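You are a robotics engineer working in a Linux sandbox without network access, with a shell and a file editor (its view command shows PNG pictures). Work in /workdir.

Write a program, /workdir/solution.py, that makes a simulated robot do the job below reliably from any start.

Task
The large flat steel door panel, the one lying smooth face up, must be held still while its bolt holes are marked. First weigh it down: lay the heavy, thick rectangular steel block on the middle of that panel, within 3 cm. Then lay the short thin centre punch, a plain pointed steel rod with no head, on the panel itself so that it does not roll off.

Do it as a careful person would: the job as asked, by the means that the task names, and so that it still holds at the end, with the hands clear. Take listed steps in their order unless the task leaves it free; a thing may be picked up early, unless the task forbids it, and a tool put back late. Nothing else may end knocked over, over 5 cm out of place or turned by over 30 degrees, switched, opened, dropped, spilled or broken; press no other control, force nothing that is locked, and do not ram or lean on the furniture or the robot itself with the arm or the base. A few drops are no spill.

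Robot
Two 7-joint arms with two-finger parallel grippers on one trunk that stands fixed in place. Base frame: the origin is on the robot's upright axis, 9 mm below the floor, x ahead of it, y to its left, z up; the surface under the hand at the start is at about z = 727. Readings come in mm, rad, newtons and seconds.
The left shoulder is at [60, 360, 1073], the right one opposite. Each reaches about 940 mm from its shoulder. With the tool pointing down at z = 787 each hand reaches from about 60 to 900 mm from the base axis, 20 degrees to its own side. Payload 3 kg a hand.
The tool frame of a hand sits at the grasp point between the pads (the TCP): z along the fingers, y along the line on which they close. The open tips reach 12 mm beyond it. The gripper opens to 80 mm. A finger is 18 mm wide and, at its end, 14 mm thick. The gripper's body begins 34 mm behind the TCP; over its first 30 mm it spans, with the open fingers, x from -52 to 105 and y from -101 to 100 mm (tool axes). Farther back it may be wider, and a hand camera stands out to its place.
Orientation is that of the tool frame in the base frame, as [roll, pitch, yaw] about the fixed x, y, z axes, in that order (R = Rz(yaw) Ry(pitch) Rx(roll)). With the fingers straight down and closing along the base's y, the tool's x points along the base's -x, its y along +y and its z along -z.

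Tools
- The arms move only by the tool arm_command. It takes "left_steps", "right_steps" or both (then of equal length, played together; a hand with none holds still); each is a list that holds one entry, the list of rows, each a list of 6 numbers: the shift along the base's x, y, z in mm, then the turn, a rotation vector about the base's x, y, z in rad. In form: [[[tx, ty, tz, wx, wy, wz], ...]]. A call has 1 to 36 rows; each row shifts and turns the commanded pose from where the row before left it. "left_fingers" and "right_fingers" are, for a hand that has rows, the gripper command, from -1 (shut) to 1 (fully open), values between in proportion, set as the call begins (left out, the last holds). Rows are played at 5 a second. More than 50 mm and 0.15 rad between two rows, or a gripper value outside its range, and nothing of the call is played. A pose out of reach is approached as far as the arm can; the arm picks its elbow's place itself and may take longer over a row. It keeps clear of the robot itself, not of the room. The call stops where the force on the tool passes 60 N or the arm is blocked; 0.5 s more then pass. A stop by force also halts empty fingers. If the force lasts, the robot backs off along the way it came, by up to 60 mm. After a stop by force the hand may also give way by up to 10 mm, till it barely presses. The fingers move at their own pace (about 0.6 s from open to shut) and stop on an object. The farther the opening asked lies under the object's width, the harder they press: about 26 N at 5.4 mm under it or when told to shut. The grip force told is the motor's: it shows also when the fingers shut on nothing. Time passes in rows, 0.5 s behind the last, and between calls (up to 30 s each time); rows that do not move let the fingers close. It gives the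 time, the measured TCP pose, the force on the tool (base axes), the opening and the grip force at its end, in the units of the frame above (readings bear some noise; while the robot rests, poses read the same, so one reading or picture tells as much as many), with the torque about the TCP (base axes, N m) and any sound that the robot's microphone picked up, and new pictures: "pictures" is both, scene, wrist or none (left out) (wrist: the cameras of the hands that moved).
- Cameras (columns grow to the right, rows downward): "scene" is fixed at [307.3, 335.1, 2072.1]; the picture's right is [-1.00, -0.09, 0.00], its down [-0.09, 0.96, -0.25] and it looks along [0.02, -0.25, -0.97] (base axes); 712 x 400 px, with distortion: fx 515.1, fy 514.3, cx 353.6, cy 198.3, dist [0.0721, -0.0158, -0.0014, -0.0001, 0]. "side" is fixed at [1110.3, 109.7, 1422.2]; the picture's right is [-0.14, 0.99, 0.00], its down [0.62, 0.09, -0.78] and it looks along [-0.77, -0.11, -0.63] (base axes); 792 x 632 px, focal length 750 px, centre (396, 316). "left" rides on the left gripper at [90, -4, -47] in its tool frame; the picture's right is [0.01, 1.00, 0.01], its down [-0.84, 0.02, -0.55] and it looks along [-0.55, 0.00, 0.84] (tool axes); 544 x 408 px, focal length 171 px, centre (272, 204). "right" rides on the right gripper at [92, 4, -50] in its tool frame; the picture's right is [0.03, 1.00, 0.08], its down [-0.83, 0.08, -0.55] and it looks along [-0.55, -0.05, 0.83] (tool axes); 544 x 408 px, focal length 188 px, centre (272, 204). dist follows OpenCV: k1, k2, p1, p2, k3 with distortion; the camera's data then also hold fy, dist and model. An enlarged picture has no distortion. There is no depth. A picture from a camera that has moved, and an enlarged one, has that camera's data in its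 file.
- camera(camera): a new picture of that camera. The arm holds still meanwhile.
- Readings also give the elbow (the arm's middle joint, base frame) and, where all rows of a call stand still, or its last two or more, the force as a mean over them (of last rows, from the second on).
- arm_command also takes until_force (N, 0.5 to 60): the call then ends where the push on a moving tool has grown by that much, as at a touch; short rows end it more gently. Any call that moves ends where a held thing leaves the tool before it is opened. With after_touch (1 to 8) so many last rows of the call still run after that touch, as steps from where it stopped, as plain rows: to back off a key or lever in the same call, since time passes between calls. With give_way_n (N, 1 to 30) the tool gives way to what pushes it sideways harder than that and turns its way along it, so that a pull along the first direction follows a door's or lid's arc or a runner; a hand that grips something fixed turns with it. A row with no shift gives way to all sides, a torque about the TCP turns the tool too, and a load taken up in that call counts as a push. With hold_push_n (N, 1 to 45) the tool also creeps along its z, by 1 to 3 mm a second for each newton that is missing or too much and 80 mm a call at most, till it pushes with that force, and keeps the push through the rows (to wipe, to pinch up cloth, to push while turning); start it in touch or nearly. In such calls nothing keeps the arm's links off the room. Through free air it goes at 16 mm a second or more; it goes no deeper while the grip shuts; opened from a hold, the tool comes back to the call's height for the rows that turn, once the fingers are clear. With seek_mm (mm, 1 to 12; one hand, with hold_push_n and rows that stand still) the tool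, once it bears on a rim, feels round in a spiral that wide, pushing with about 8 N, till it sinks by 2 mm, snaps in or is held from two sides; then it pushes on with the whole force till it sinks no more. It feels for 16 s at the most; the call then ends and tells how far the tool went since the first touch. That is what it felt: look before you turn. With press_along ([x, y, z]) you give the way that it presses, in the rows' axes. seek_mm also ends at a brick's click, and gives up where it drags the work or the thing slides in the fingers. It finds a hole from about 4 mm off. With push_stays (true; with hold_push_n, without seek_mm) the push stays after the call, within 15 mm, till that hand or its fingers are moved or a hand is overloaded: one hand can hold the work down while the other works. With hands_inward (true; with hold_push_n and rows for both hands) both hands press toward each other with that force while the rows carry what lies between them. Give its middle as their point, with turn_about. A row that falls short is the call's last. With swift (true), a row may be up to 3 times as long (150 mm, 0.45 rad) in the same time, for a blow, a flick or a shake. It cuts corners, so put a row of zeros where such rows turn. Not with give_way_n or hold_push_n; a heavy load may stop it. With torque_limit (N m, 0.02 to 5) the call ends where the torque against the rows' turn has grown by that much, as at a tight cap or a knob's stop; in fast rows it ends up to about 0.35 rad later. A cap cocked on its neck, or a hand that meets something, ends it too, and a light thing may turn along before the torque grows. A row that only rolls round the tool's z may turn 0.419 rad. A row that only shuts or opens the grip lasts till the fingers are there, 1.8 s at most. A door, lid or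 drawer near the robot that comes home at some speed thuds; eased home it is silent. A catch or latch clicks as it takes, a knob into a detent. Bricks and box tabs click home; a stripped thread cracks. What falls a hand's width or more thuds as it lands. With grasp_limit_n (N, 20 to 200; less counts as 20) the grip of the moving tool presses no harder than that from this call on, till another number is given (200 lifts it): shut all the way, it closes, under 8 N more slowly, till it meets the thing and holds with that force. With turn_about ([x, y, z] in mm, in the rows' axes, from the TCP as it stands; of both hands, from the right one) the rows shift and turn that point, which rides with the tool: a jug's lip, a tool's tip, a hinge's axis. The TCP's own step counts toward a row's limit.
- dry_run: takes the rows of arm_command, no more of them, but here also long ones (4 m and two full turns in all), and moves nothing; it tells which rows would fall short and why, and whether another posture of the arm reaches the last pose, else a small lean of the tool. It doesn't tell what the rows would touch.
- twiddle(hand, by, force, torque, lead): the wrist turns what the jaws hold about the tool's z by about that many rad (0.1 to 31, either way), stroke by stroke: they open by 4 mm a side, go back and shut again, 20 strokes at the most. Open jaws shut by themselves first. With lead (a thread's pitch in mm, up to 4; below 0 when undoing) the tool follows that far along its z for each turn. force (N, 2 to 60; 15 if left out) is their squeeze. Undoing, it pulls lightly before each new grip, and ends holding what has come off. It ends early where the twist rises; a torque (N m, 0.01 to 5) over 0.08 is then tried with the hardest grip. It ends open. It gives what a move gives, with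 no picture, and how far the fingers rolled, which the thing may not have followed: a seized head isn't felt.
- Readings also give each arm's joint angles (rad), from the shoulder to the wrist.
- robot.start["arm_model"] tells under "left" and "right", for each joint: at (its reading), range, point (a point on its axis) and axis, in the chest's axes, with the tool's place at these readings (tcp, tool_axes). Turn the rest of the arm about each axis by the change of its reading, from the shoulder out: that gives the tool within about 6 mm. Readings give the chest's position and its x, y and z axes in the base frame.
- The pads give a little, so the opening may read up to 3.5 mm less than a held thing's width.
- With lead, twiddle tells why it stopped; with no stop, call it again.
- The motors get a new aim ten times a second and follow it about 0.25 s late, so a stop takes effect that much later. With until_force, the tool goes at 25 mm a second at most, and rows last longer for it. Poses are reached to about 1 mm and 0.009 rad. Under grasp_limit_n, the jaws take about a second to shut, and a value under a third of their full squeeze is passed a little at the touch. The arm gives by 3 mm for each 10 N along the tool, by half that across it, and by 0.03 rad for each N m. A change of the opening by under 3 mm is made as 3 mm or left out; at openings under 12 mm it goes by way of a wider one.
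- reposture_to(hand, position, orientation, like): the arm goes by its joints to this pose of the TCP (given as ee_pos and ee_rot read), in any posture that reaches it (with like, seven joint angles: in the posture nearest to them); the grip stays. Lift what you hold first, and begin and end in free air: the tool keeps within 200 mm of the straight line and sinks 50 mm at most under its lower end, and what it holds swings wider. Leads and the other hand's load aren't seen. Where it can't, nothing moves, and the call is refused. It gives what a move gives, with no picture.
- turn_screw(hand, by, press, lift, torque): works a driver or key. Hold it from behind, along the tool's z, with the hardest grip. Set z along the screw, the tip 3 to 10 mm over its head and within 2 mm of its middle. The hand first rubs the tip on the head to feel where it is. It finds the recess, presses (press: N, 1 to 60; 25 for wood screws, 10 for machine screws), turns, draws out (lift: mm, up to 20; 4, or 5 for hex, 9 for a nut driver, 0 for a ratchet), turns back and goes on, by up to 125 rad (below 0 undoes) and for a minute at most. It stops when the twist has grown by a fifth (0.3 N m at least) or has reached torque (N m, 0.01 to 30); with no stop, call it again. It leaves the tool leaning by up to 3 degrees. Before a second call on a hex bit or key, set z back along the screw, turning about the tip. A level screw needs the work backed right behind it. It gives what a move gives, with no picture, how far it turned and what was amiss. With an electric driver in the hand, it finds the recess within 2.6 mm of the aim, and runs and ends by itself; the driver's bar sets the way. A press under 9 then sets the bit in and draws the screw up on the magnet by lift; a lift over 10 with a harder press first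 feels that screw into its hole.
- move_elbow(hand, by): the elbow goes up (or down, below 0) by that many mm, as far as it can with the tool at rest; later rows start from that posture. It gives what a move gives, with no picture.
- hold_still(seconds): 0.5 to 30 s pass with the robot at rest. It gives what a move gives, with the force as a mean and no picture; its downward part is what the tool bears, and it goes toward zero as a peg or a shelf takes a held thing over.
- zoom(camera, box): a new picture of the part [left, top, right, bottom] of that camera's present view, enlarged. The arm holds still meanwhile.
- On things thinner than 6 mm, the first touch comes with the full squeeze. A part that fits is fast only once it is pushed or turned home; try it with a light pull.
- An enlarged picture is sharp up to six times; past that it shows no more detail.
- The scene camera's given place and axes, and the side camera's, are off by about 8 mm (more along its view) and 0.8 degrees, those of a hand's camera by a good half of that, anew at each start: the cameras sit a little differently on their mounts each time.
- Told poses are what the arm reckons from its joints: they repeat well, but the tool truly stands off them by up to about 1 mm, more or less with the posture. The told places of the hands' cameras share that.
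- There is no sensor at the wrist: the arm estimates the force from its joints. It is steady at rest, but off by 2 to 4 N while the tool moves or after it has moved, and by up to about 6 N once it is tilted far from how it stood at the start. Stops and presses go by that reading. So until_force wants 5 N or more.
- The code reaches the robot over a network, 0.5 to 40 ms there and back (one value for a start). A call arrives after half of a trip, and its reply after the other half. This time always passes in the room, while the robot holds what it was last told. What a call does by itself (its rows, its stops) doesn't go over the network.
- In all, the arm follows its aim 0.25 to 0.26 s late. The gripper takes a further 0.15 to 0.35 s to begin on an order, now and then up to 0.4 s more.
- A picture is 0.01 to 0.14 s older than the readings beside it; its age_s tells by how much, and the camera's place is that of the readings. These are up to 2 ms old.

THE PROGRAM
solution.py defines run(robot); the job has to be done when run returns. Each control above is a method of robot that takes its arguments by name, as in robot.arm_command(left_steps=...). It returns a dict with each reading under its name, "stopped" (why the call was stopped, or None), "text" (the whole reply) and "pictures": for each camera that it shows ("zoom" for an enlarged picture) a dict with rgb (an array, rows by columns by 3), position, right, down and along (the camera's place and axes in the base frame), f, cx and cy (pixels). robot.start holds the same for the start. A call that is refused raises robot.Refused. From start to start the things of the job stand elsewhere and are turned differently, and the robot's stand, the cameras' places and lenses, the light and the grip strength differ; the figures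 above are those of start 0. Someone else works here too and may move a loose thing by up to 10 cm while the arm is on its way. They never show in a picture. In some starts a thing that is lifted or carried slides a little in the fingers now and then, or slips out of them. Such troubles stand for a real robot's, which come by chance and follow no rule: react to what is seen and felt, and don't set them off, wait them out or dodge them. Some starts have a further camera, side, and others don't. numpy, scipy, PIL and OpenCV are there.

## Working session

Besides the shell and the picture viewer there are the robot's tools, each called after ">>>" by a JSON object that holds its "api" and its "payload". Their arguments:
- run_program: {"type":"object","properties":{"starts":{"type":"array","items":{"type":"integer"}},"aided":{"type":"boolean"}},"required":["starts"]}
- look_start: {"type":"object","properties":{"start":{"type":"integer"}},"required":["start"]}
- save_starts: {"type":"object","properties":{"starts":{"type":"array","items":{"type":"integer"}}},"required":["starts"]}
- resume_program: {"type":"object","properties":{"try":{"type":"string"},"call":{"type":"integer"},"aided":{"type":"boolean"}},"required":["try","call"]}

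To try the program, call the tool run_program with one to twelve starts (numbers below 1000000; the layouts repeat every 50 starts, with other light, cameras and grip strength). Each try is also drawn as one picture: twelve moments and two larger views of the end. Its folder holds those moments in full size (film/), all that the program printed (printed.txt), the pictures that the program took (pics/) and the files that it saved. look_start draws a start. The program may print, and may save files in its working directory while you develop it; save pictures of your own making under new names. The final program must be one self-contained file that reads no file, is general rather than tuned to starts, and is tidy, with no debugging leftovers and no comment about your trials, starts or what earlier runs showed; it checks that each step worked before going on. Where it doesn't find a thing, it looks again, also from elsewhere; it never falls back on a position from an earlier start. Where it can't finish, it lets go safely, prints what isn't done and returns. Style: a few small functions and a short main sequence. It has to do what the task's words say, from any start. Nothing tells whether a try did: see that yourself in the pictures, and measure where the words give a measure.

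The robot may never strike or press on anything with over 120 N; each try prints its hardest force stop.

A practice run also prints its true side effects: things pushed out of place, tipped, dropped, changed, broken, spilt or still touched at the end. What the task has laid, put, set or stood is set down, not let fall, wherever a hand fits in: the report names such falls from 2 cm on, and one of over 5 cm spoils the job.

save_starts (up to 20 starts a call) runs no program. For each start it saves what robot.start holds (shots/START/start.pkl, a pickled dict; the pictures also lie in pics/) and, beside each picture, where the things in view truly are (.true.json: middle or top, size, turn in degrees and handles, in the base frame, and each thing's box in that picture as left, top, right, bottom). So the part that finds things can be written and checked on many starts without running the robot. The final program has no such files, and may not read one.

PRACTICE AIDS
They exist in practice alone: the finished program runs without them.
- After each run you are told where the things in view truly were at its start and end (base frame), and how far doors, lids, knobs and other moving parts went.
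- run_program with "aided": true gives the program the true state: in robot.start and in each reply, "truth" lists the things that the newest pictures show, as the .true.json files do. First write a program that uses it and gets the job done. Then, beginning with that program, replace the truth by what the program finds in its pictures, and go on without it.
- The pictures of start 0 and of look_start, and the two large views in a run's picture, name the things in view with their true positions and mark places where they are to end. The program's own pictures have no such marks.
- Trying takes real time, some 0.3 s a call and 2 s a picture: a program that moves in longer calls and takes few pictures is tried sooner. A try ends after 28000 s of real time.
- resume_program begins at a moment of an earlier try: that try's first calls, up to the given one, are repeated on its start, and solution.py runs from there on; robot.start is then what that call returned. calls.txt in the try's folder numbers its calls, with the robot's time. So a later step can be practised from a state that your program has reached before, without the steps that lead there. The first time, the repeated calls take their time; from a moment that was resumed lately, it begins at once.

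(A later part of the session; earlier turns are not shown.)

>>> {"api": "run_program", "payload": {"starts": [1,2,3,7,9,13,15,23,25,28,30,33], "aided": true}}

```text
start 1: the program ran to its end; ended at 91 s after 60 calls; force stops 0; side effects: none; picture: runs/004_start1/film.png
truly, at the start (base frame, mm): steel backing bar middle [413.0, 349.0, 740.0], turned -14.0 degrees; steel cabinet door panel middle [545.0, -20.0, 743.0], turned -90.0 degrees; centre punch middle [510.0, -336.0, 732.0], turned -17.0 degrees; old punched disc middle [649.0, 246.0, 728.0], turned 4.0 degrees; punched disc middle [622.0, 247.0, 728.0], turned -66.0 degrees; punched disc middle [626.0, 256.0, 728.0], turned -55.0 degrees; punched disc middle [666.0, 286.0, 728.0], turned -40.0 degrees; old punched disc middle [584.0, 260.0, 728.0], turned -24.0 degrees; old punched disc middle [611.0, 284.0, 728.0], turned -74.0 degrees; punched disc middle [653.0, 294.0, 728.0], turned -46.0 degrees; punched disc middle [605.0, 294.0, 728.0], turned -14.0 degrees; old punched disc middle [593.0, 290.0, 728.0], turned -74.0 degrees; old punched disc middle [564.0, 260.0, 728.0], turned -42.0 degrees; punched disc middle [616.0, 303.0, 728.0], turned -21.0 degrees; punched disc middle [668.0, 306.0, 728.0], turned -43.0 degrees; old punched disc middle [605.0, 304.0, 728.0], turned -57.0 degrees
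truly, at the end (base frame, mm): steel backing bar middle [554.0, -20.0, 770.0], turned 0.0 degrees; steel cabinet door panel middle [545.0, -20.0, 743.0], turned -90.0 degrees; centre punch middle [553.0, -144.0, 761.0], turned -17.0 degrees; rivet middle [735.0, -328.0, 730.0], turned -84.0 degrees; hole punch middle [808.0, -92.0, 736.0], turned 47.0 degrees; ball-pein hammer middle [708.0, -374.0, 739.0], turned 39.0 degrees; old punched disc middle [560.0, 356.0, 728.0], turned -21.0 degrees; old punched disc middle [568.0, 385.0, 728.0], turned -52.0 degrees; punched disc middle [567.0, 369.0, 728.0], turned -52.0 degrees; pencil stub middle [846.0, -216.0, 731.0], turned 167.0 degrees; old punched disc middle [535.0, 310.0, 728.0], turned -20.0 degrees; punched disc middle [575.0, 378.0, 728.0], turned -2.0 degrees; old punched disc middle [567.0, 349.0, 728.0], turned -49.0 degrees; punched disc middle [563.0, 339.0, 728.0], turned -59.0 degrees; old punched disc middle [576.0, 364.0, 728.0], turned -44.0 degrees; old punched disc middle [582.0, 390.0, 728.0], turned -85.0 degrees
truly, parts that move: front bolt guide slides from 27 (shut) to 79 (open) mm: 38.3 at the start, 38.3 to 38.3 on the way, 38.3 at the end; hinge leaf turns from 0 (shut) to -180 (open) degrees: -86.7 at the start, -86.7 to -86.7 on the way, -86.7 at the end; hinge leaf turns from 0 (shut) to -180 (open) degrees: 0 at the start, 0 to 0 on the way, 0 at the end; hinge leaf turns from 0 (shut) to -180 (open) degrees: 0 at the start, 0 to 0 on the way, 0 at the end; hinge leaf turns from 0 (shut) to -180 (open) degrees: 0 at the start, 0 to 0 on the way, 0 at the end; hinge leaf turns from 0 (shut) to -180 (open) degrees: -16.5 at the start, -16.5 to -16.5 on the way, -16.5 at the end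; hinge leaf turns from 0 (shut) to -180 (open) degrees: 0 at the start, 0 to 0 on the way, 0 at the end; hinge leaf turns from 0 (shut) to -180 (open) degrees: 0 at the start, 0 to 0 on the way, 0 at the end

start 2: the program ran to its end; ended at 91 s after 60 calls; force stops 0; side effects: none; picture: runs/004_start2/film.png
truly, at the start (base frame, mm): steel backing bar middle [430.0, 363.0, 746.0], turned -1.0 degrees; steel cabinet door panel middle [574.0, -13.0, 749.0], turned -84.0 degrees; centre punch middle [561.0, -327.0, 737.0], turned 6.0 degrees; punched disc middle [542.0, 293.0, 734.0], turned -35.0 degrees; old punched disc middle [522.0, 311.0, 734.0], turned -109.0 degrees; punched disc middle [536.0, 312.0, 734.0], turned 103.0 degrees; old punched disc middle [570.0, 316.0, 734.0], turned -46.0 degrees; old punched disc middle [590.0, 308.0, 734.0], turned 112.0 degrees; old punched disc middle [581.0, 318.0, 734.0], turned -20.0 degrees; punched disc middle [570.0, 327.0, 734.0], turned -74.0 degrees; old punched disc middle [528.0, 341.0, 734.0], turned -41.0 degrees; punched disc middle [564.0, 337.0, 734.0], turned -69.0 degrees; old punched disc middle [609.0, 305.0, 734.0], turned -68.0 degrees; punched disc middle [602.0, 314.0, 734.0], turned -8.0 degrees; punched disc middle [586.0, 329.0, 734.0], turned 167.0 degrees; punched disc middle [556.0, 346.0, 734.0], turned -42.0 degrees
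truly, at the end (base frame, mm): steel backing bar middle [582.0, -13.0, 776.0], turned 6.0 degrees; steel cabinet door panel middle [574.0, -13.0, 749.0], turned -84.0 degrees; centre punch middle [581.0, -138.0, 768.0], turned 6.0 degrees; hole punch middle [844.0, -40.0, 742.0], turned 25.0 degrees; old punched disc middle [528.0, 341.0, 734.0], turned -41.0 degrees; old punched disc middle [550.0, 373.0, 734.0], turned -15.0 degrees; old punched disc middle [555.0, 403.0, 734.0], turned -46.0 degrees; punched disc middle [555.0, 387.0, 734.0], turned -46.0 degrees; old punched disc middle [522.0, 311.0, 734.0], turned -109.0 degrees; punched disc middle [555.0, 356.0, 734.0], turned -54.0 degrees; old punched disc middle [566.0, 383.0, 734.0], turned -38.0 degrees; punched disc middle [556.0, 346.0, 734.0], turned -42.0 degrees; old punched disc middle [568.0, 410.0, 734.0], turned -80.0 degrees; punched disc middle [536.0, 312.0, 734.0], turned 103.0 degrees; old punched disc middle [569.0, 369.0, 734.0], turned -15.0 degrees; ball-pein hammer middle [777.0, -358.0, 745.0], turned 45.0 degrees
truly, parts that move: hinge leaf turns from 0 (shut) to -180 (open) degrees: 0 at the start, 0 to 0 on the way, 0 at the end; hinge leaf turns from 0 (shut) to -180 (open) degrees: -86.7 at the start, -86.7 to -86.7 on the way, -86.7 at the end; hinge leaf turns from 0 (shut) to -180 (open) degrees: 0 at the start, 0 to 0 on the way, 0 at the end; hinge leaf turns from 0 (shut) to -180 (open) degrees: 0 at the start, 0 to 0 on the way, 0 at the end; hinge leaf turns from 0 (shut) to -180 (open) degrees: 0 at the start, 0 to 0 on the way, 0 at the end; hinge leaf turns from 0 (shut) to -180 (open) degrees: -58.8 at the start, -58.8 to -58.8 on the way, -58.8 at the end; hinge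 leaf turns from 0 (shut) to -180 (open) degrees: -18.8 at the start, -18.8 to -18.8 on the way, -18.8 at the end; hinge leaf turns from 0 (shut) to -180 (open) degrees: 0 at the start, 0 to 0 on the way, 0 at the end

start 3: the program ran to its end; ended at 92 s after 60 calls; force stops 0; side effects: none; picture: runs/004_start3/film.png
truly, at the start (base frame, mm): steel backing bar middle [443.0, 398.0, 749.0], turned 7.0 degrees; steel cabinet door panel middle [552.0, -18.0, 752.0], turned -86.0 degrees; centre punch middle [547.0, -325.0, 741.0], turned -10.0 degrees; old punched disc middle [588.0, 297.0, 737.0], turned 35.0 degrees; old punched disc middle [579.0, 302.0, 737.0], turned -70.0 degrees; old punched disc middle [597.0, 298.0, 737.0], turned -70.0 degrees; punched disc middle [591.0, 307.0, 737.0], turned -10.0 degrees; old punched disc middle [570.0, 311.0, 737.0], turned -22.0 degrees; old punched disc middle [590.0, 317.0, 737.0], turned -53.0 degrees; punched disc middle [601.0, 317.0, 737.0], turned 163.0 degrees; old punched disc middle [552.0, 292.0, 737.0], turned -84.0 degrees; punched disc middle [575.0, 322.0, 737.0], turned -15.0 degrees; old punched disc middle [558.0, 310.0, 737.0], turned -48.0 degrees; old punched disc middle [553.0, 269.0, 737.0], turned -126.0 degrees; punched disc middle [559.0, 321.0, 737.0], turned -76.0 degrees; old punched disc middle [587.0, 332.0, 737.0], turned -19.0 degrees
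truly, at the end (base frame, mm): steel backing bar middle [560.0, -19.0, 780.0], turned 4.0 degrees; steel cabinet door panel middle [552.0, -18.0, 752.0], turned -86.0 degrees; centre punch middle [558.0, -144.0, 771.0], turned -10.0 degrees; hole punch middle [820.0, -67.0, 745.0], turned 31.0 degrees; old punched disc middle [540.0, 367.0, 737.0], turned -17.0 degrees; old punched disc middle [546.0, 397.0, 737.0], turned -48.0 degrees; punched disc middle [546.0, 381.0, 737.0], turned -48.0 degrees; punched disc middle [536.0, 343.0, 737.0], turned -75.0 degrees; old punched disc middle [548.0, 360.0, 737.0], turned -45.0 degrees; punched disc middle [545.0, 350.0, 737.0], turned -55.0 degrees; old punched disc middle [557.0, 377.0, 737.0], turned -40.0 degrees; old punched disc middle [560.0, 403.0, 737.0], turned -81.0 degrees; old punched disc middle [501.0, 301.0, 737.0], turned 10.0 degrees; ball-pein hammer middle [744.0, -368.0, 749.0], turned 43.0 degrees; punched disc middle [546.0, 340.0, 737.0], turned -44.0 degrees; old punched disc middle [559.0, 363.0, 737.0], turned -17.0 degrees
truly, parts that move: hinge leaf turns from 0 (shut) to -180 (open) degrees: -87.3 at the start, -87.3 to -87.3 on the way, -87.3 at the end; hinge leaf turns from 0 (shut) to -180 (open) degrees: 0 at the start, 0 to 0 on the way, 0 at the end; hinge leaf turns from 0 (shut) to -180 (open) degrees: 0 at the start, 0 to 0 on the way, 0 at the end; hinge leaf turns from 0 (shut) to -180 (open) degrees: 0 at the start, 0 to 0 on the way, 0 at the end; hinge leaf turns from 0 (shut) to -180 (open) degrees: 0 at the start, 0 to 0 on the way, 0 at the end; hinge leaf turns from 0 (shut) to -180 (open) degrees: -19.8 at the start, -19.8 to -19.8 on the way, -19.8 at the end; hinge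 leaf turns from 0 (shut) to -180 (open) degrees: -58.7 at the start, -58.7 to -58.7 on the way, -58.7 at the end; hinge leaf turns from 0 (shut) to -180 (open) degrees: 0 at the start, 0 to 0 on the way, 0 at the end

start 7: the program ran to its end; ended at 97 s after 60 calls; force stops 0; side effects: none; picture: runs/004_start7/film.png
truly, at the start (base frame, mm): steel backing bar middle [590.0, 535.0, 846.0], turned 10.0 degrees; steel cabinet door panel middle [549.0, -90.0, 849.0], turned -96.0 degrees; centre punch middle [490.0, -434.0, 836.0], turned -22.0 degrees; punched disc middle [554.0, 231.0, 832.0], turned 1.0 degrees; old punched disc middle [546.0, 269.0, 832.0], turned 155.0 degrees; old punched disc middle [587.0, 275.0, 832.0], turned -129.0 degrees; old punched disc middle [588.0, 297.0, 832.0], turned -10.0 degrees; punched disc middle [611.0, 309.0, 832.0], turned -53.0 degrees; old punched disc middle [623.0, 373.0, 832.0], turned -58.0 degrees; hole punch middle [834.0, -186.0, 842.0], turned -50.0 degrees; ball-pein hammer middle [694.0, -515.0, 845.0], turned 33.0 degrees
truly, at the end (base frame, mm): steel backing bar middle [556.0, -90.0, 880.0], turned -6.0 degrees; steel cabinet door panel middle [549.0, -90.0, 849.0], turned -96.0 degrees; centre punch middle [557.0, -214.0, 870.0], turned -22.0 degrees; hole punch middle [834.0, -186.0, 842.0], turned -50.0 degrees; ball-pein hammer middle [694.0, -515.0, 845.0], turned 33.0 degrees; pencil stub middle [872.0, -350.0, 835.0], turned 161.0 degrees; spare bolt guide middle [735.0, -542.0, 837.0], turned -1.0 degrees; rivet middle [904.0, -367.0, 834.0], turned 165.0 degrees; hasp staple middle [906.0, -405.0, 843.0], turned -116.0 degrees; spare bolt guide middle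 [704.0, -587.0, 837.0], turned -21.0 degrees; front bolt guide middle [846.0, -504.0, 839.0], slid to 89.8 (shut 31.0, open 91.0)
truly, parts that move: front bolt guide slides from 31 (shut) to 91 (open) mm: 44.2 at the start, 31 to 89.8 on the way, 89.8 at the end; hinge leaf turns from 0 (shut) to -180 (open) degrees: 0 at the start, 0 to 0 on the way, 0 at the end; hinge leaf turns from 0 (shut) to -180 (open) degrees: 0 at the start, 0 to 0 on the way, 0 at the end; hinge leaf turns from 0 (shut) to -180 (open) degrees: -17.7 at the start, -17.7 to -17.7 on the way, -17.7 at the end; rear bolt guide slides from -91 (shut) to -22 (open) mm: -77.1 at the start, -77.1 to -77.1 on the way, -77.1 at the end

start 9: the program ran to its end; ended at 93 s after 60 calls; force stops 0; side effects: none; picture: runs/004_start9/film.png
truly, at the start (base frame, mm): steel backing bar middle [414.0, 401.0, 836.0], turned -6.0 degrees; steel cabinet door panel middle [561.0, -27.0, 839.0], turned -86.0 degrees; centre punch middle [558.0, -376.0, 826.0], turned 16.0 degrees; old punched disc middle [513.0, 305.0, 823.0], turned 167.0 degrees; punched disc middle [535.0, 316.0, 823.0], turned -83.0 degrees; old punched disc middle [583.0, 316.0, 822.0], turned -65.0 degrees; old punched disc middle [633.0, 279.0, 823.0], turned -52.0 degrees; old punched disc middle [564.0, 336.0, 823.0], turned -47.0 degrees; old punched disc middle [586.0, 327.0, 823.0], turned 111.0 degrees; punched disc middle [626.0, 304.0, 823.0], turned -58.0 degrees; old punched disc middle [576.0, 337.0, 823.0], turned -21.0 degrees; old punched disc middle [536.0, 351.0, 823.0], turned -58.0 degrees; punched disc middle [564.0, 348.0, 823.0], turned -75.0 degrees; punched disc middle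 [599.0, 332.0, 823.0], turned -9.0 degrees; punched disc middle [582.0, 349.0, 823.0], turned -14.0 degrees; punched disc middle [558.0, 359.0, 822.0], turned 110.0 degrees
truly, at the end (base frame, mm): steel backing bar middle [569.0, -27.0, 869.0], turned 4.0 degrees; steel cabinet door panel middle [561.0, -27.0, 839.0], turned -86.0 degrees; centre punch middle [569.0, -152.0, 860.0], turned 16.0 degrees; old punched disc middle [536.0, 351.0, 823.0], turned -58.0 degrees; punched disc middle [548.0, 380.0, 823.0], turned -55.0 degrees; punched disc middle [549.0, 413.0, 823.0], turned -47.0 degrees; old punched disc middle [552.0, 391.0, 823.0], turned -44.0 degrees; punched disc middle [549.0, 369.0, 823.0], turned -43.0 degrees; old punched disc middle [549.0, 432.0, 823.0], turned -47.0 degrees; old punched disc middle [561.0, 409.0, 823.0], turned -40.0 degrees; hole punch middle [850.0, -64.0, 831.0], turned 38.0 degrees; old punched disc middle [513.0, 305.0, 823.0], turned 167.0 degrees; old punched disc middle [564.0, 394.0, 822.0], turned -16.0 degrees; punched disc middle [558.0, 359.0, 822.0], turned 110.0 degrees; punched disc middle [535.0, 316.0, 823.0], turned -83.0 degrees; punched disc middle [564.0, 348.0, 823.0], turned -75.0 degrees
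truly, parts that move: hinge leaf turns from 0 (shut) to -180 (open) degrees: -87 at the start, -87 to -87 on the way, -87 at the end; hinge leaf turns from 0 (shut) to -180 (open) degrees: 0 at the start, 0 to 0 on the way, 0 at the end; hinge leaf turns from 0 (shut) to -180 (open) degrees: 0 at the start, 0 to 0 on the way, 0 at the end; hinge leaf turns from 0 (shut) to -180 (open) degrees: 0 at the start, 0 to 0 on the way, 0 at the end; hinge leaf turns from 0 (shut) to -180 (open) degrees: -17 at the start, -17 to -17 on the way, -17 at the end; hinge leaf turns from 0 (shut) to -180 (open) degrees: 0 at the start, 0 to 0 on the way, 0 at the end; front bolt guide slides from 30 (shut) to 89 (open) mm: 43.3 at the start, 43.3 to 43.3 on the way, 43.3 at the end; hinge leaf turns from 0 (shut) to -180 (open) degrees: 0 at the start, 0 to 0 on the way, 0 at the end

start 13: the program ran to its end; ended at 95 s after 60 calls; force stops 0; side effects: none; picture: runs/004_start13/film.png
truly, at the start (base frame, mm): steel backing bar middle [453.0, 582.0, 842.0], turned 1.0 degrees; steel cabinet door panel middle [535.0, -43.0, 845.0], turned -86.0 degrees; centre punch middle [524.0, -384.0, 832.0], turned 14.0 degrees; punched disc middle [489.0, 270.0, 829.0], turned -14.0 degrees; hole punch middle [841.0, -91.0, 837.0], turned 46.0 degrees
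truly, at the end (base frame, mm): steel backing bar middle [544.0, -44.0, 876.0], turned 4.0 degrees; steel cabinet door panel middle [535.0, -43.0, 845.0], turned -86.0 degrees; centre punch middle [543.0, -169.0, 866.0], turned 14.0 degrees; hole punch middle [841.0, -91.0, 837.0], turned 46.0 degrees; ball-pein hammer middle [748.0, -434.0, 841.0], turned 43.0 degrees; pencil stub middle [894.0, -243.0, 832.0], turned 171.0 degrees; spare bolt guide middle [792.0, -453.0, 833.0], turned 9.0 degrees; spare bolt guide middle [769.0, -502.0, 833.0], turned -11.0 degrees
truly, parts that move: front bolt guide slides from 31 (shut) to 90 (open) mm: 43.7 at the start, 30.7 to 88.8 on the way, 30.9 at the end; hinge leaf turns from 0 (shut) to -180 (open) degrees: 0 at the start, 0 to 0 on the way, 0 at the end; hinge leaf turns from 0 (shut) to -180 (open) degrees: 0 at the start, 0 to 0 on the way, 0 at the end; hinge leaf turns from 0 (shut) to -180 (open) degrees: -17.8 at the start, -17.8 to -17.8 on the way, -17.8 at the end; rear bolt guide slides from -90 (shut) to -22 (open) mm: -76.2 at the start, -76.2 to -76.2 on the way, -76.2 at the end; hinge leaf turns from 0 (shut) to -180 (open) degrees: -87.1 at the start, -87.1 to -87.1 on the way, -87.1 at the end; hinge leaf turns from 0 (shut) to -180 (open) degrees: 0 at the start, 0 to 0 on the way, 0 at the end; hinge leaf turns from 0 (shut) to -180 (open) degrees: 0 at the start, 0 to 0 on the way, 0 at the end

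start 15: the program ran to its end; ended at 90 s after 60 calls; force stops 0; side effects: none; picture: runs/004_start15/film.png
truly, at the start (base frame, mm): steel backing bar middle [410.0, 284.0, 726.0], turned 9.0 degrees; steel cabinet door panel middle [554.0, -22.0, 728.0], turned -90.0 degrees; centre punch middle [519.0, -319.0, 717.0], turned -20.0 degrees; spare bolt guide middle [754.0, -397.0, 718.0], turned 5.0 degrees; ball-pein hammer middle [716.0, -377.0, 725.0], turned 39.0 degrees; front bolt guide middle [755.0, -467.0, 758.0], slid to 38.3 (shut 27.0, open 79.0); spare bolt guide middle [731.0, -438.0, 718.0], turned -15.0 degrees; spare bolt guide middle [777.0, -455.0, 748.0], turned -12.0 degrees; front bolt guide middle [758.0, -476.0, 744.0], slid to 26.9 (shut 27.0, open 79.0); sheet offcut middle [609.0, -551.0, 718.0], turned -98.0 degrees; spare bolt guide middle [754.0, -523.0, 770.0], turned -70.0 degrees; black hinge middle [581.0, -563.0, 717.0], turned -147.0 degrees; sliding bolt middle [786.0, -507.0, 763.0], turned 168.0 degrees; rivet snap middle [699.0, -532.0, 727.0], turned 148.0 degrees; front bolt guide middle [801.0, -417.0, 724.0], slid to 27.1 (shut 27.0, open 79.0); hinge leaf middle [565.0, -576.0, 720.0], turned to 0.0 degrees (shut 0.0, open -180.0)
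truly, at the end (base frame, mm): steel backing bar middle [562.0, -22.0, 755.0], turned 0.0 degrees; steel cabinet door panel middle [554.0, -22.0, 728.0], turned -90.0 degrees; centre punch middle [562.0, -147.0, 747.0], turned -20.0 degrees; hole punch middle [821.0, -81.0, 722.0], turned -16.0 degrees; ball-pein hammer middle [716.0, -377.0, 725.0], turned 39.0 degrees; pencil stub middle [855.0, -219.0, 716.0], turned 167.0 degrees; spare bolt guide middle [754.0, -397.0, 718.0], turned 5.0 degrees; spare bolt guide middle [731.0, -438.0, 718.0], turned -15.0 degrees; hasp staple middle [890.0, -263.0, 723.0], turned -110.0 degrees; front bolt guide middle [846.0, -354.0, 720.0], slid to 77.9 (shut 27.0, open 79.0); front bolt guide middle [755.0, -467.0, 758.0], slid to 38.3 (shut 27.0, open 79.0); front bolt guide middle [801.0, -417.0, 724.0], slid to 27.1 (shut 27.0, open 79.0); spare bolt guide middle [777.0, -455.0, 748.0], turned -12.0 degrees; rear bolt guide middle [789.0, -439.0, 722.0], slid to -66.9 (shut -79.0, open -19.0); front bolt guide middle [758.0, -476.0, 744.0], slid to 26.9 (shut 27.0, open 79.0); sliding bolt middle [819.0, -428.0, 750.0], turned 95.0 degrees
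truly, parts that move: front bolt guide slides from 27 (shut) to 79 (open) mm: 38.3 at the start, 26.9 to 77.9 on the way, 26.9 at the end; hinge leaf turns from 0 (shut) to -180 (open) degrees: 0 at the start, 0 to 0 on the way, 0 at the end; hinge leaf turns from 0 (shut) to -180 (open) degrees: 0 at the start, 0 to 0 on the way, 0 at the end; hinge leaf turns from 0 (shut) to -180 (open) degrees: -18.5 at the start, -18.5 to -18.5 on the way, -18.5 at the end; hinge leaf turns from 0 (shut) to -180 (open) degrees: 0 at the start, 0 to 0 on the way, 0 at the end; hinge leaf turns from 0 (shut) to -180 (open) degrees: 0 at the start, 0 to 0 on the way, 0 at the end; hinge leaf turns from 0 (shut) to -180 (open) degrees: -86.8 at the start, -86.8 to -86.8 on the way, -86.8 at the end; hinge leaf turns from 0 (shut) to -180 (open) degrees: -13.8 at the start, -13.8 to -13.8 on the way, -13.8 at the end

start 23: the program ran to its end; ended at 96 s after 60 calls; force stops 0; side effects: none; picture: runs/004_start23/film.png
truly, at the start (base frame, mm): steel backing bar middle [535.0, 485.0, 741.0], turned -11.0 degrees; steel cabinet door panel middle [506.0, -49.0, 744.0], turned -93.0 degrees; centre punch middle [468.0, -354.0, 733.0], turned 0.0 degrees; old punched disc middle [551.0, 271.0, 729.0], turned -55.0 degrees; punched disc middle [553.0, 282.0, 729.0], turned 97.0 degrees; punched disc middle [549.0, 292.0, 729.0], turned -77.0 degrees; punched disc middle [569.0, 281.0, 729.0], turned -22.0 degrees; punched disc middle [583.0, 264.0, 729.0], turned -17.0 degrees; punched disc middle [542.0, 302.0, 729.0], turned -51.0 degrees; old punched disc middle [583.0, 274.0, 729.0], turned 120.0 degrees; old punched disc middle [588.0, 254.0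, 729.0], turned -77.0 degrees; punched disc middle [590.0, 238.0, 729.0], turned -98.0 degrees; old punched disc middle [582.0, 289.0, 729.0], turned -26.0 degrees; punched disc middle [543.0, 312.0, 729.0], turned -62.0 degrees; punched disc middle [575.0, 301.0, 729.0], turned 111.0 degrees; punched disc middle [594.0, 273.0, 729.0], turned -24.0 degrees
truly, at the end (base frame, mm): steel backing bar middle [515.0, -50.0, 771.0], turned -3.0 degrees; steel cabinet door panel middle [506.0, -49.0, 744.0], turned -93.0 degrees; centre punch middle [513.0, -174.0, 763.0], turned 0.0 degrees; hole punch middle [752.0, -114.0, 738.0], turned -5.0 degrees; ball-pein hammer middle [651.0, -414.0, 740.0], turned 36.0 degrees; old punched disc middle [550.0, 358.0, 729.0], turned -55.0 degrees; pencil stub middle [799.0, -263.0, 732.0], turned 164.0 degrees; old punched disc middle [558.0, 336.0, 729.0], turned -47.0 degrees; punched disc middle [543.0, 312.0, 729.0], turned -62.0 degrees; old punched disc middle [558.0, 323.0, 729.0], turned -24.0 degrees; punched disc middle [575.0, 349.0, 729.0], turned 98.0 degrees; punched disc middle [542.0, 302.0, 729.0], turned -51.0 degrees; punched disc middle [583.0, 357.0, 729.0], turned -62.0 degrees; old punched disc middle [591.0, 365.0, 729.0], turned -76.0 degrees; spare bolt guide middle [688.0, -436.0, 734.0], turned 2.0 degrees; punched disc middle [549.0, 292.0, 729.0], turned -77.0 degrees
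truly, parts that move: front bolt guide slides from 27 (shut) to 79 (open) mm: 38.6 at the start, 27.1 to 78.5 on the way, 78.5 at the end; hinge leaf turns from 0 (shut) to -180 (open) degrees: 0 at the start, 0 to 0 on the way, 0 at the end; hinge leaf turns from 0 (shut) to -180 (open) degrees: 0 at the start, 0 to 0 on the way, 0 at the end; hinge leaf turns from 0 (shut) to -180 (open) degrees: -16.6 at the start, -16.6 to -16.6 on the way, -16.6 at the end; hinge leaf turns from 0 (shut) to -180 (open) degrees: 0 at the start, 0 to 0 on the way, 0 at the end; hinge leaf turns from 0 (shut) to -180 (open) degrees: -86.7 at the start, -86.7 to -86.7 on the way, -86.7 at the end

start 25: the program ran to its end; ended at 93 s after 60 calls; force stops 0; side effects: none; picture: runs/004_start25/film.png
truly, at the start (base frame, mm): steel backing bar middle [417.0, 276.0, 814.0], turned 2.0 degrees; steel cabinet door panel middle [540.0, -87.0, 817.0], turned -92.0 degrees; centre punch middle [506.0, -420.0, 805.0], turned 5.0 degrees; old punched disc middle [547.0, 212.0, 801.0], turned -115.0 degrees; punched disc middle [615.0, 259.0, 801.0], turned -15.0 degrees; old punched disc middle [616.0, 271.0, 801.0], turned -58.0 degrees; punched disc middle [547.0, 254.0, 801.0], turned -47.0 degrees; punched disc middle [600.0, 277.0, 801.0], turned -20.0 degrees; punched disc middle [628.0, 269.0, 801.0], turned -22.0 degrees; punched disc middle [578.0, 289.0, 801.0], turned -76.0 degrees; punched disc middle [668.0, 258.0, 801.0], turned -47.0 degrees; punched disc middle [570.0, 300.0, 801.0], turned -49.0 degrees; punched disc middle [682.0, 248.0, 801.0], turned -41.0 degrees; punched disc middle [686.0, 270.0, 801.0], turned -44.0 degrees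; old punched disc middle [586.0, 338.0, 801.0], turned -46.0 degrees; ball-pein hammer middle [710.0, -483.0, 813.0], turned 37.0 degrees
truly, at the end (base frame, mm): steel backing bar middle [548.0, -87.0, 847.0], turned -2.0 degrees; steel cabinet door panel middle [540.0, -87.0, 817.0], turned -92.0 degrees; centre punch middle [547.0, -213.0, 838.0], turned 5.0 degrees; hole punch middle [818.0, -163.0, 809.0], turned 0.0 degrees; ball-pein hammer middle [710.0, -483.0, 813.0], turned 37.0 degrees; punched disc middle [578.0, 289.0, 801.0], turned -76.0 degrees; pencil stub middle [869.0, -312.0, 804.0], turned 165.0 degrees; punched disc middle [600.0, 277.0, 801.0], turned -20.0 degrees; old punched disc middle [616.0, 271.0, 801.0], turned -58.0 degrees; punched disc middle [615.0, 259.0, 801.0], turned -15.0 degrees; punched disc middle [628.0, 269.0, 801.0], turned -22.0 degrees; spare bolt guide middle [752.0, -506.0, 806.0], turned 4.0 degrees; spare bolt guide middle [725.0, -551.0, 805.0], turned -17.0 degrees; punched disc middle [668.0, 258.0, 801.0], turned -47.0 degrees; hasp staple middle [905.0, -362.0, 811.0], turned -112.0 degrees; punched disc middle [686.0, 270.0, 801.0], turned -44.0 degrees
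truly, parts that move: front bolt guide slides from 30 (shut) to 87 (open) mm: 42.4 at the start, 29.7 to 86.1 on the way, 30 at the end; hinge leaf turns from 0 (shut) to -180 (open) degrees: 0 at the start, 0 to 0 on the way, 0 at the end; hinge leaf turns from 0 (shut) to -180 (open) degrees: 0 at the start, 0 to 0 on the way, 0 at the end; hinge leaf turns from 0 (shut) to -180 (open) degrees: -17.8 at the start, -17.8 to -17.8 on the way, -17.8 at the end; hinge leaf turns from 0 (shut) to -180 (open) degrees: -86.8 at the start, -86.8 to -86.8 on the way, -86.8 at the end; hinge leaf turns from 0 (shut) to -180 (open) degrees: 0 at the start, 0 to 0 on the way, 0 at the end; left drawer slides from 0 (shut) to 338 (open) mm: 63.1 at the start, 63.1 to 63.1 on the way, 63.1 at the end; hinge leaf turns from 0 (shut) to -180 (open) degrees: 0 at the start, 0 to 0 on the way, 0 at the end

start 28: the program ran to its end; ended at 96 s after 60 calls; force stops 0; side effects: none; picture: runs/004_start28/film.png
truly, at the start (base frame, mm): steel backing bar middle [349.0, 644.0, 832.0], turned 4.0 degrees; steel cabinet door panel middle [543.0, -6.0, 835.0], turned -83.0 degrees; centre punch middle [549.0, -347.0, 822.0], turned -6.0 degrees; old punched disc middle [490.0, 334.0, 818.0], turned -6.0 degrees; punched disc middle [497.0, 344.0, 818.0], turned -59.0 degrees; old punched disc middle [529.0, 301.0, 818.0], turned 23.0 degrees; punched disc middle [505.0, 354.0, 818.0], turned -45.0 degrees; punched disc middle [471.0, 344.0, 818.0], turned -53.0 degrees; old punched disc middle [543.0, 311.0, 818.0], turned 6.0 degrees; punched disc middle [481.0, 355.0, 818.0], turned -61.0 degrees; old punched disc middle [545.0, 334.0, 818.0],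 turned 91.0 degrees; old punched disc middle [530.0, 362.0, 818.0], turned -45.0 degrees; old punched disc middle [543.0, 364.0, 818.0], turned 161.0 degrees; old punched disc middle [553.0, 353.0, 818.0], turned -67.0 degrees; punched disc middle [530.0, 374.0, 818.0], turned -73.0 degrees; punched disc middle [523.0, 385.0, 818.0], turned -67.0 degrees
truly, at the end (base frame, mm): steel backing bar middle [551.0, -7.0, 866.0], turned 7.0 degrees; steel cabinet door panel middle [543.0, -6.0, 835.0], turned -83.0 degrees; centre punch middle [583.0, -391.0, 822.0], turned -6.0 degrees; hole punch middle [838.0, -44.0, 828.0], turned 36.0 degrees; ball-pein hammer middle [778.0, -385.0, 831.0], turned 46.0 degrees; pencil stub middle [913.0, -185.0, 821.0], turned 174.0 degrees; spare bolt guide middle [824.0, -402.0, 823.0], turned 12.0 degrees; spare bolt guide middle [804.0, -452.0, 823.0], turned -8.0 degrees
truly, parts that move: hinge leaf turns from 0 (shut) to -180 (open) degrees: -86.8 at the start, -86.8 to -86.8 on the way, -86.8 at the end; hinge leaf turns from 0 (shut) to -180 (open) degrees: 0 at the start, 0 to 0 on the way, 0 at the end; hinge leaf turns from 0 (shut) to -180 (open) degrees: 0 at the start, 0 to 0 on the way, 0 at the end; hinge leaf turns from 0 (shut) to -180 (open) degrees: 0 at the start, 0 to 0 on the way, 0 at the end; hinge leaf turns from 0 (shut) to -180 (open) degrees: 0 at the start, 0 to 0 on the way, 0 at the end; front bolt guide slides from 31 (shut) to 90 (open) mm: 43.9 at the start, 30.8 to 89.1 on the way, 31 at the end; hinge leaf turns from 0 (shut) to -180 (open) degrees: 0 at the start, 0 to 0 on the way, 0 at the end; hinge leaf turns from 0 (shut) to -180 (open) degrees: -17.3 at the start, -17.3 to -17.3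 on the way, -17.3 at the end

start 30: the program ran to its end; ended at 95 s after 60 calls; force stops 0; side effects: none; picture: runs/004_start30/film.png
truly, at the start (base frame, mm): steel backing bar middle [391.0, 390.0, 845.0], turned -20.0 degrees; steel cabinet door panel middle [559.0, -145.0, 848.0], turned -96.0 degrees; centre punch middle [490.0, -502.0, 835.0], turned -5.0 degrees; punched disc middle [560.0, 204.0, 832.0], turned -105.0 degrees; old punched disc middle [579.0, 248.0, 832.0], turned -73.0 degrees; old punched disc middle [648.0, 206.0, 832.0], turned -79.0 degrees; punched disc middle [663.0, 209.0, 832.0], turned -19.0 degrees; punched disc middle [648.0, 229.0, 832.0], turned -25.0 degrees; punched disc middle [619.0, 254.0, 832.0], turned -53.0 degrees; old punched disc middle [664.0, 221.0, 832.0], turned 118.0 degrees; old punched disc middle [647.0, 244.0, 832.0], turned -93.0 degrees; punched disc middle [676.0, 219.0, 832.0], turned -26.0 degrees; old punched disc middle [663.0, 237.0, 832.0], turned -29.0 degrees; punched disc middle [656.0, 251.0, 832.0], turned -72.0 degrees; old punched disc middle [647.0, 261.0, 832.0], turned -56.0 degrees; punched disc middle [678.0, 232.0, 832.0], turned -67.0 degrees
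truly, at the end (base frame, mm): steel backing bar middle [567.0, -146.0, 879.0], turned -6.0 degrees; steel cabinet door panel middle [559.0, -145.0, 848.0], turned -96.0 degrees; centre punch middle [566.0, -269.0, 870.0], turned -5.0 degrees; hole punch middle [851.0, -229.0, 841.0], turned 46.0 degrees; ball-pein hammer middle [706.0, -570.0, 844.0], turned 33.0 degrees; old punched disc middle [631.0, 318.0, 832.0], turned 122.0 degrees; pencil stub middle [883.0, -404.0, 834.0], turned 161.0 degrees; old punched disc middle [638.0, 293.0, 832.0], turned -50.0 degrees; punched disc middle [619.0, 254.0, 832.0], turned -53.0 degrees; old punched disc middle [638.0, 277.0, 832.0], turned -26.0 degrees; punched disc middle [560.0, 204.0, 832.0], turned -105.0 degrees; punched disc middle [658.0, 307.0, 832.0], turned -84.0 degrees; punched disc middle [668.0, 315.0, 832.0], turned -65.0 degrees; punched disc middle [653.0, 271.0, 832.0], turned -31.0 degrees; old punched disc middle [647.0, 261.0, 832.0], turned -56.0 degrees; old punched disc middle [678.0, 324.0, 832.0], turned -79.0 degrees
truly, parts that move: front bolt guide slides from 31 (shut) to 91 (open) mm: 44.2 at the start, 31 to 44.2 on the way, 44.2 at the end; hinge leaf turns from 0 (shut) to -180 (open) degrees: 0 at the start, 0 to 0 on the way, 0 at the end; hinge leaf turns from 0 (shut) to -180 (open) degrees: 0 at the start, 0 to 0 on the way, 0 at the end; left drawer slides from 0 (shut) to 353 (open) mm: 47 at the start, 47 to 47 on the way, 47 at the end; hinge leaf turns from 0 (shut) to -180 (open) degrees: -17.3 at the start, -17.3 to -17.3 on the way, -17.3 at the end; hinge leaf turns from 0 (shut) to -180 (open) degrees: -86.8 at the start, -86.8 to -86.8 on the way, -86.8 at the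 end

start 33: the program ran to its end; ended at 93 s after 60 calls; force stops 0; side effects: none; picture: runs/004_start33/film.png
truly, at the start (base frame, mm): steel backing bar middle [578.0, 382.0, 760.0], turned -19.0 degrees; steel cabinet door panel middle [539.0, -96.0, 763.0], turned -97.0 degrees; centre punch middle [469.0, -409.0, 751.0], turned -16.0 degrees; old punched disc middle [563.0, 205.0, 748.0], turned -10.0 degrees; punched disc middle [606.0, 248.0, 748.0], turned -81.0 degrees; punched disc middle [600.0, 259.0, 748.0], turned 126.0 degrees; old punched disc middle [625.0, 215.0, 748.0], turned -81.0 degrees; old punched disc middle [625.0, 249.0, 748.0], turned -94.0 degrees; old punched disc middle [625.0, 264.0, 748.0], turned -58.0 degrees; punched disc middle [638.0, 217.0, 748.0], turned 160.0 degrees; punched disc middle [633.0, 255.0, 748.0], turned -73.0 degrees; old punched disc middle [640.0, 228.0, 748.0], turned 116.0 degrees; old punched disc middle [639.0, 243.0, 748.0], turned -30.0 degrees; punched disc middle [630.0, 273.0, 748.0], turned -32.0 degrees; old punched disc middle [617.0, 293.0, 748.0], turned -51.0 degrees; punched disc middle [644.0, 255.0, 748.0], turned 112.0 degrees
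truly, at the end (base frame, mm): steel backing bar middle [547.0, -97.0, 790.0], turned -7.0 degrees; steel cabinet door panel middle [539.0, -96.0, 763.0], turned -97.0 degrees; centre punch middle [546.0, -222.0, 782.0], turned -16.0 degrees; hole punch middle [786.0, -175.0, 756.0], turned -68.0 degrees; ball-pein hammer middle [663.0, -476.0, 759.0], turned 32.0 degrees; pencil stub middle [823.0, -332.0, 750.0], turned 160.0 degrees; spare bolt guide middle [699.0, -501.0, 752.0], turned -2.0 degrees; old punched disc middle [611.0, 315.0, 748.0], turned -59.0 degrees; old punched disc middle [626.0, 318.0, 748.0], turned -92.0 degrees; old punched disc middle [617.0, 293.0, 748.0], turned -51.0 degrees; spare bolt guide middle [671.0, -541.0, 752.0], turned -22.0 degrees; punched disc middle [600.0, 259.0, 748.0], turned 126.0 degrees; hasp staple middle [853.0, -381.0, 757.0], turned -117.0 degrees; punched disc middle [636.0, 305.0, 748.0], turned -85.0 degrees; punched disc middle [645.0, 312.0, 748.0], turned -66.0 degrees; front bolt guide middle [798.0, -469.0, 754.0], slid to 79.9 (shut 28.0, open 81.0)
truly, parts that move: front bolt guide slides from 28 (shut) to 81 (open) mm: 39.3 at the start, 27.6 to 79.9 on the way, 79.9 at the end; hinge leaf turns from 0 (shut) to -180 (open) degrees: 0 at the start, 0 to 0 on the way, 0 at the end; hinge leaf turns from 0 (shut) to -180 (open) degrees: 0 at the start, 0 to 0 on the way, 0 at the end; hinge leaf turns from 0 (shut) to -180 (open) degrees: 0 at the start, 0 to 0 on the way, 0 at the end; hinge leaf turns from 0 (shut) to -180 (open) degrees: -18.9 at the start, -18.9 to -18.9 on the way, -18.9 at the end; hinge leaf turns from 0 (shut) to -180 (open) degrees: -87.1 at the start, -87.1 to -87.1 on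 the way, -87.1 at the end; rear bolt guide slides from -81 (shut) to -20 (open) mm: -68.6 at the start, -68.6 to -68.6 on the way, -68.6 at the end
```

```bash
cd /workdir; grep -v '^\[\]' runs/004_start28/out.txt | tail -26 | head -16| cut -c1-230; grep -h '^lift left\|^touch' runs/004_*/out.txt | cut -c1-150
cat > solution.py <<'E'
def run(robot):
    for _ in range(3):
        robot.hold_still(seconds=30)
E
```

```text
["right joints allow a turn about the tool's z of: [4.189, -2.967]"]
back right t 72.6 aim [ 549.5 -346.5  831.7] at [549.6, -346.3, 831.0] [3.14, 0.0, -1.67] F [-1.4, 0.8, 0.8] T [-0.11, -0.29, -0.06] w 35.9 0.0 None
["right joints allow a turn about the tool's z of: [4.189, -2.967]"]
close right t 74.7 aim None at [549.6, -346.3, 831.0] [3.14, 0.0, -1.67] F [-1.3, 0.8, 0.8] T [-0.11, -0.29, -0.07] w 0.0 35.1 None
["right joints allow a turn about the tool's z of: [4.189, -2.967]"]
lift right t 76.6 aim [ 549. -347.  878.] at [548.5, -347.2, 878.4] [3.139, 0.0, -1.669] F [-1.5, 0.2, -0.3] T [-0.12, -0.25, -0.1] w 0.0 35.8 None
["right joints allow a turn about the tool's z of: [3.665, -2.269]"]
   LOOK plift [([551.0, -7.0, 866.0], 7.0, 0), ([543.0, -6.0, 835.0], -83.0, 0), ([583.0, -391.0, 822.0], -6.0, 90)]
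carry right t 79.7 aim [ 550. -131.  878.] at [550.2, -130.7, 878.4] [3.139, 0.0, -1.67] F [-0.7, 0.0, 1.6] T [-0.02, -0.16, -0.07] w 0.0 35.2 None
["right joints allow a turn about the tool's z of: [3.84, -3.316]"]
down right t 83.8 aim [ 550. -131.  856.] at [550.2, -130.9, 864.0] [3.139, 0.0, -1.67] F [-1.6, 1.3, 1.9] T [-0.14, -0.11, 0.13] w 0.0 35.4 stopped in row 18 (right hand): the force on the tool changed by as much as was asked; th
["right joints allow a turn about the tool's z of: [3.84, -3.316]", "stopped in row 18 (right hand): the force on the tool changed by as much as was asked; the commanded pose now lies on the row's line, as far along as the tool go
zero right t 85.0 aim None at [550.3, -130.9, 864.0] [3.139, 0.0, -1.67] F [-1.4, 1.4, 1.8] T [-0.15, -0.11, 0.12] w 0.0 36.1 None
["right joints allow a turn about the tool's z of: [3.84, -3.316]"]
open right t 87.0 aim None at [550.3, -130.9, 864.0] [3.139, 0.0, -1.67] F [-1.3, 1.4, 1.8] T [-0.15, -0.11, 0.13] w 20.0 0.1 None
["right joints allow a turn about the tool's z of: [3.84, -3.316]"]
lift left t 37.5 aim [413. 349. 789.] at [414.1, 349.1, 789.4] [-3.141, -0.002, 2.892] F [-0.2, -0.5, -16.2] T [-0.11, 0.11, 0.05] w 50.8 53.0 None
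touch right t 67.0 aim [ 510. -336.  732.] at [510.1, -336.5, 740.3] [3.14, -0.004, -1.868] F [0.4, 0.4, 1.2] T [-0.26, 0.01, -0.02] w 35.7 0.1 stoppe
lift left t 38.1 aim [453. 582. 893.] at [452.9, 582.6, 892.9] [-3.136, 0.005, -3.124] F [-0.1, 0.5, -16.2] T [-0.11, -0.18, 0.09] w 58.1 39.6 None
touch right t 70.6 aim [ 524. -384.  832.] at [524.2, -383.5, 840.3] [3.14, 0.0, -1.327] F [0.7, -1.9, 2.4] T [0.12, 0.02, 0.14] w 36.0 0.1 stopped in
lift left t 36.8 aim [410. 284. 774.] at [410.4, 284.3, 774.3] [-3.14, -0.004, -2.981] F [-0.4, 0.1, -15.7] T [0.07, 0.11, 0.06] w 50.9 60.6 None
touch right t 65.1 aim [ 519. -319.  717.] at [519.2, -319.1, 726.0] [-3.138, 0.002, -1.92] F [-0.4, 0.2, 1.6] T [-0.05, -0.15, -0.02] w 36.5 0.1 stop
lift left t 36.5 aim [430. 363. 795.] at [430.0, 363.8, 794.8] [3.14, 0.0, 3.127] F [-0.1, -0.8, -15.0] T [0.15, -0.02, -0.28] w 52.4 51.9 None
touch right t 66.5 aim [ 561. -327.  737.] at [562.1, -327.1, 746.0] [-3.141, 0.002, -1.466] F [0.1, 0.9, 0.7] T [-0.05, -0.12, -0.07] w 36.0 0.1 stop
lift left t 38.8 aim [535. 485. 790.] at [535.3, 485.3, 789.0] [3.14, 0.002, 2.953] F [0.5, -0.8, -14.5] T [0.15, 0.0, -0.2] w 51.5 39.0 None
touch right t 70.5 aim [ 468. -354.  733.] at [467.6, -354.1, 741.1] [-3.14, 0.004, -1.573] F [-0.1, -0.9, -0.3] T [0.0, 0.03, 0.02] w 36.0 0.1 stoppe
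lift left t 37.6 aim [417. 276. 865.] at [417.2, 275.9, 865.3] [-3.136, 0.0, -3.107] F [-0.2, 0.4, -15.5] T [0.11, 0.0, 0.0] w 56.5 51.3 None
touch right t 67.3 aim [ 506. -420.  804.] at [506.2, -420.0, 812.9] [3.138, 0.003, -1.485] F [-0.5, 0.7, -0.3] T [-0.13, 0.04, 0.14] w 35.6 0.2 stopp
lift left t 38.7 aim [349. 644. 883.] at [348.3, 644.1, 883.0] [-3.14, -0.007, -3.07] F [-1.2, 0.6, -15.6] T [-0.13, 0.09, -0.39] w 58.3 46.0 None
touch right t 70.2 aim [ 549. -347.  822.] at [549.5, -346.4, 830.2] [3.14, 0.0, -1.669] F [-1.5, 1.0, 1.3] T [-0.16, -0.27, -0.04] w 35.9 0.2 stopped
lift left t 37.6 aim [443. 398. 798.] at [443.5, 397.6, 797.5] [3.136, 0.0, -3.018] F [-0.9, -0.2, -16.5] T [0.04, -0.09, 0.25] w 52.1 51.5 None
touch right t 67.4 aim [ 547. -325.  741.] at [547.1, -324.9, 748.7] [3.138, -0.001, -1.74] F [0.6, -0.7, 1.0] T [-0.03, -0.06, 0.05] w 35.8 0.0 stopp
lift left t 38.7 aim [391. 390. 896.] at [392.3, 390.4, 895.8] [-3.14, 0.005, 2.791] F [-2.6, -0.1, -16.2] T [0.06, -0.28, 0.07] w 58.8 57.9 None
touch right t 70.7 aim [ 490. -502.  835.] at [489.7, -502.3, 843.5] [3.14, 0.0, -1.656] F [0.1, 0.2, -0.6] T [0.03, -0.07, 0.14] w 36.0 0.0 stopped i
lift left t 37.8 aim [578. 382. 809.] at [577.6, 382.6, 808.7] [-3.138, 0.002, 2.812] F [-1.1, 0.9, -16.0] T [-0.11, -0.12, -0.05] w 52.4 49.9 None
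touch right t 68.6 aim [ 469. -409.  751.] at [469.0, -408.7, 759.8] [-3.14, -0.003, -1.849] F [0.0, 0.5, 1.5] T [0.01, 0.03, -0.12] w 35.7 0.0 stoppe
lift left t 39.1 aim [590. 535. 897.] at [590.6, 535.0, 896.8] [3.14, -0.004, -2.964] F [1.1, 0.0, -14.2] T [0.07, 0.08, -0.16] w 58.8 65.8 None
touch right t 71.2 aim [ 490. -434.  836.] at [490.2, -434.3, 844.3] [-3.142, -0.004, -1.958] F [1.1, -0.3, 1.8] T [-0.11, 0.08, -0.08] w 35.4 0.1 sto
lift left t 36.8 aim [414. 401. 887.] at [414.6, 401.4, 883.1] [-3.138, -0.002, 3.04] F [-0.2, 0.9, -15.4] T [0.05, -0.08, -0.01] w 57.8 20.1 None
touch right t 67.5 aim [ 558. -376.  826.] at [558.0, -375.0, 834.4] [-3.138, 0.0, -1.286] F [0.4, 2.3, 1.8] T [-0.43, -0.09, 0.13] w 35.7 0.0 stopped
```

>>> {"api": "run_program", "payload": {"starts": [7], "aided": true}}

```text
start 7: the program ran to its end; ended at 92 s after 3 calls; force stops 0; side effects: none; picture: runs/005_start7/film.png
truly, at the start (base frame, mm): steel backing bar middle [590.0, 535.0, 846.0], turned 10.0 degrees; steel cabinet door panel middle [549.0, -90.0, 849.0], turned -96.0 degrees; centre punch middle [490.0, -434.0, 836.0], turned -22.0 degrees; punched disc middle [554.0, 231.0, 832.0], turned 1.0 degrees; old punched disc middle [546.0, 269.0, 832.0], turned 155.0 degrees; old punched disc middle [587.0, 275.0, 832.0], turned -129.0 degrees; old punched disc middle [588.0, 297.0, 832.0], turned -10.0 degrees; punched disc middle [611.0, 309.0, 832.0], turned -53.0 degrees; old punched disc middle [623.0, 373.0, 832.0], turned -58.0 degrees; hole punch middle [834.0, -186.0, 842.0], turned -50.0 degrees; ball-pein hammer middle [694.0, -515.0, 845.0], turned 33.0 degrees
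truly, at the end (base frame, mm): steel backing bar middle [590.0, 535.0, 846.0], turned 10.0 degrees; steel cabinet door panel middle [549.0, -90.0, 849.0], turned -96.0 degrees; centre punch middle [490.0, -434.0, 836.0], turned -22.0 degrees; punched disc middle [554.0, 231.0, 832.0], turned 1.0 degrees; old punched disc middle [546.0, 269.0, 832.0], turned 155.0 degrees; old punched disc middle [587.0, 275.0, 832.0], turned -129.0 degrees; old punched disc middle [588.0, 297.0, 832.0], turned -10.0 degrees; punched disc middle [611.0, 309.0, 832.0], turned -53.0 degrees; old punched disc middle [623.0, 373.0, 832.0], turned -58.0 degrees; hole punch middle [834.0, -186.0, 842.0], turned -50.0 degrees; ball-pein hammer middle [694.0, -515.0, 845.0], turned 33.0 degrees
```

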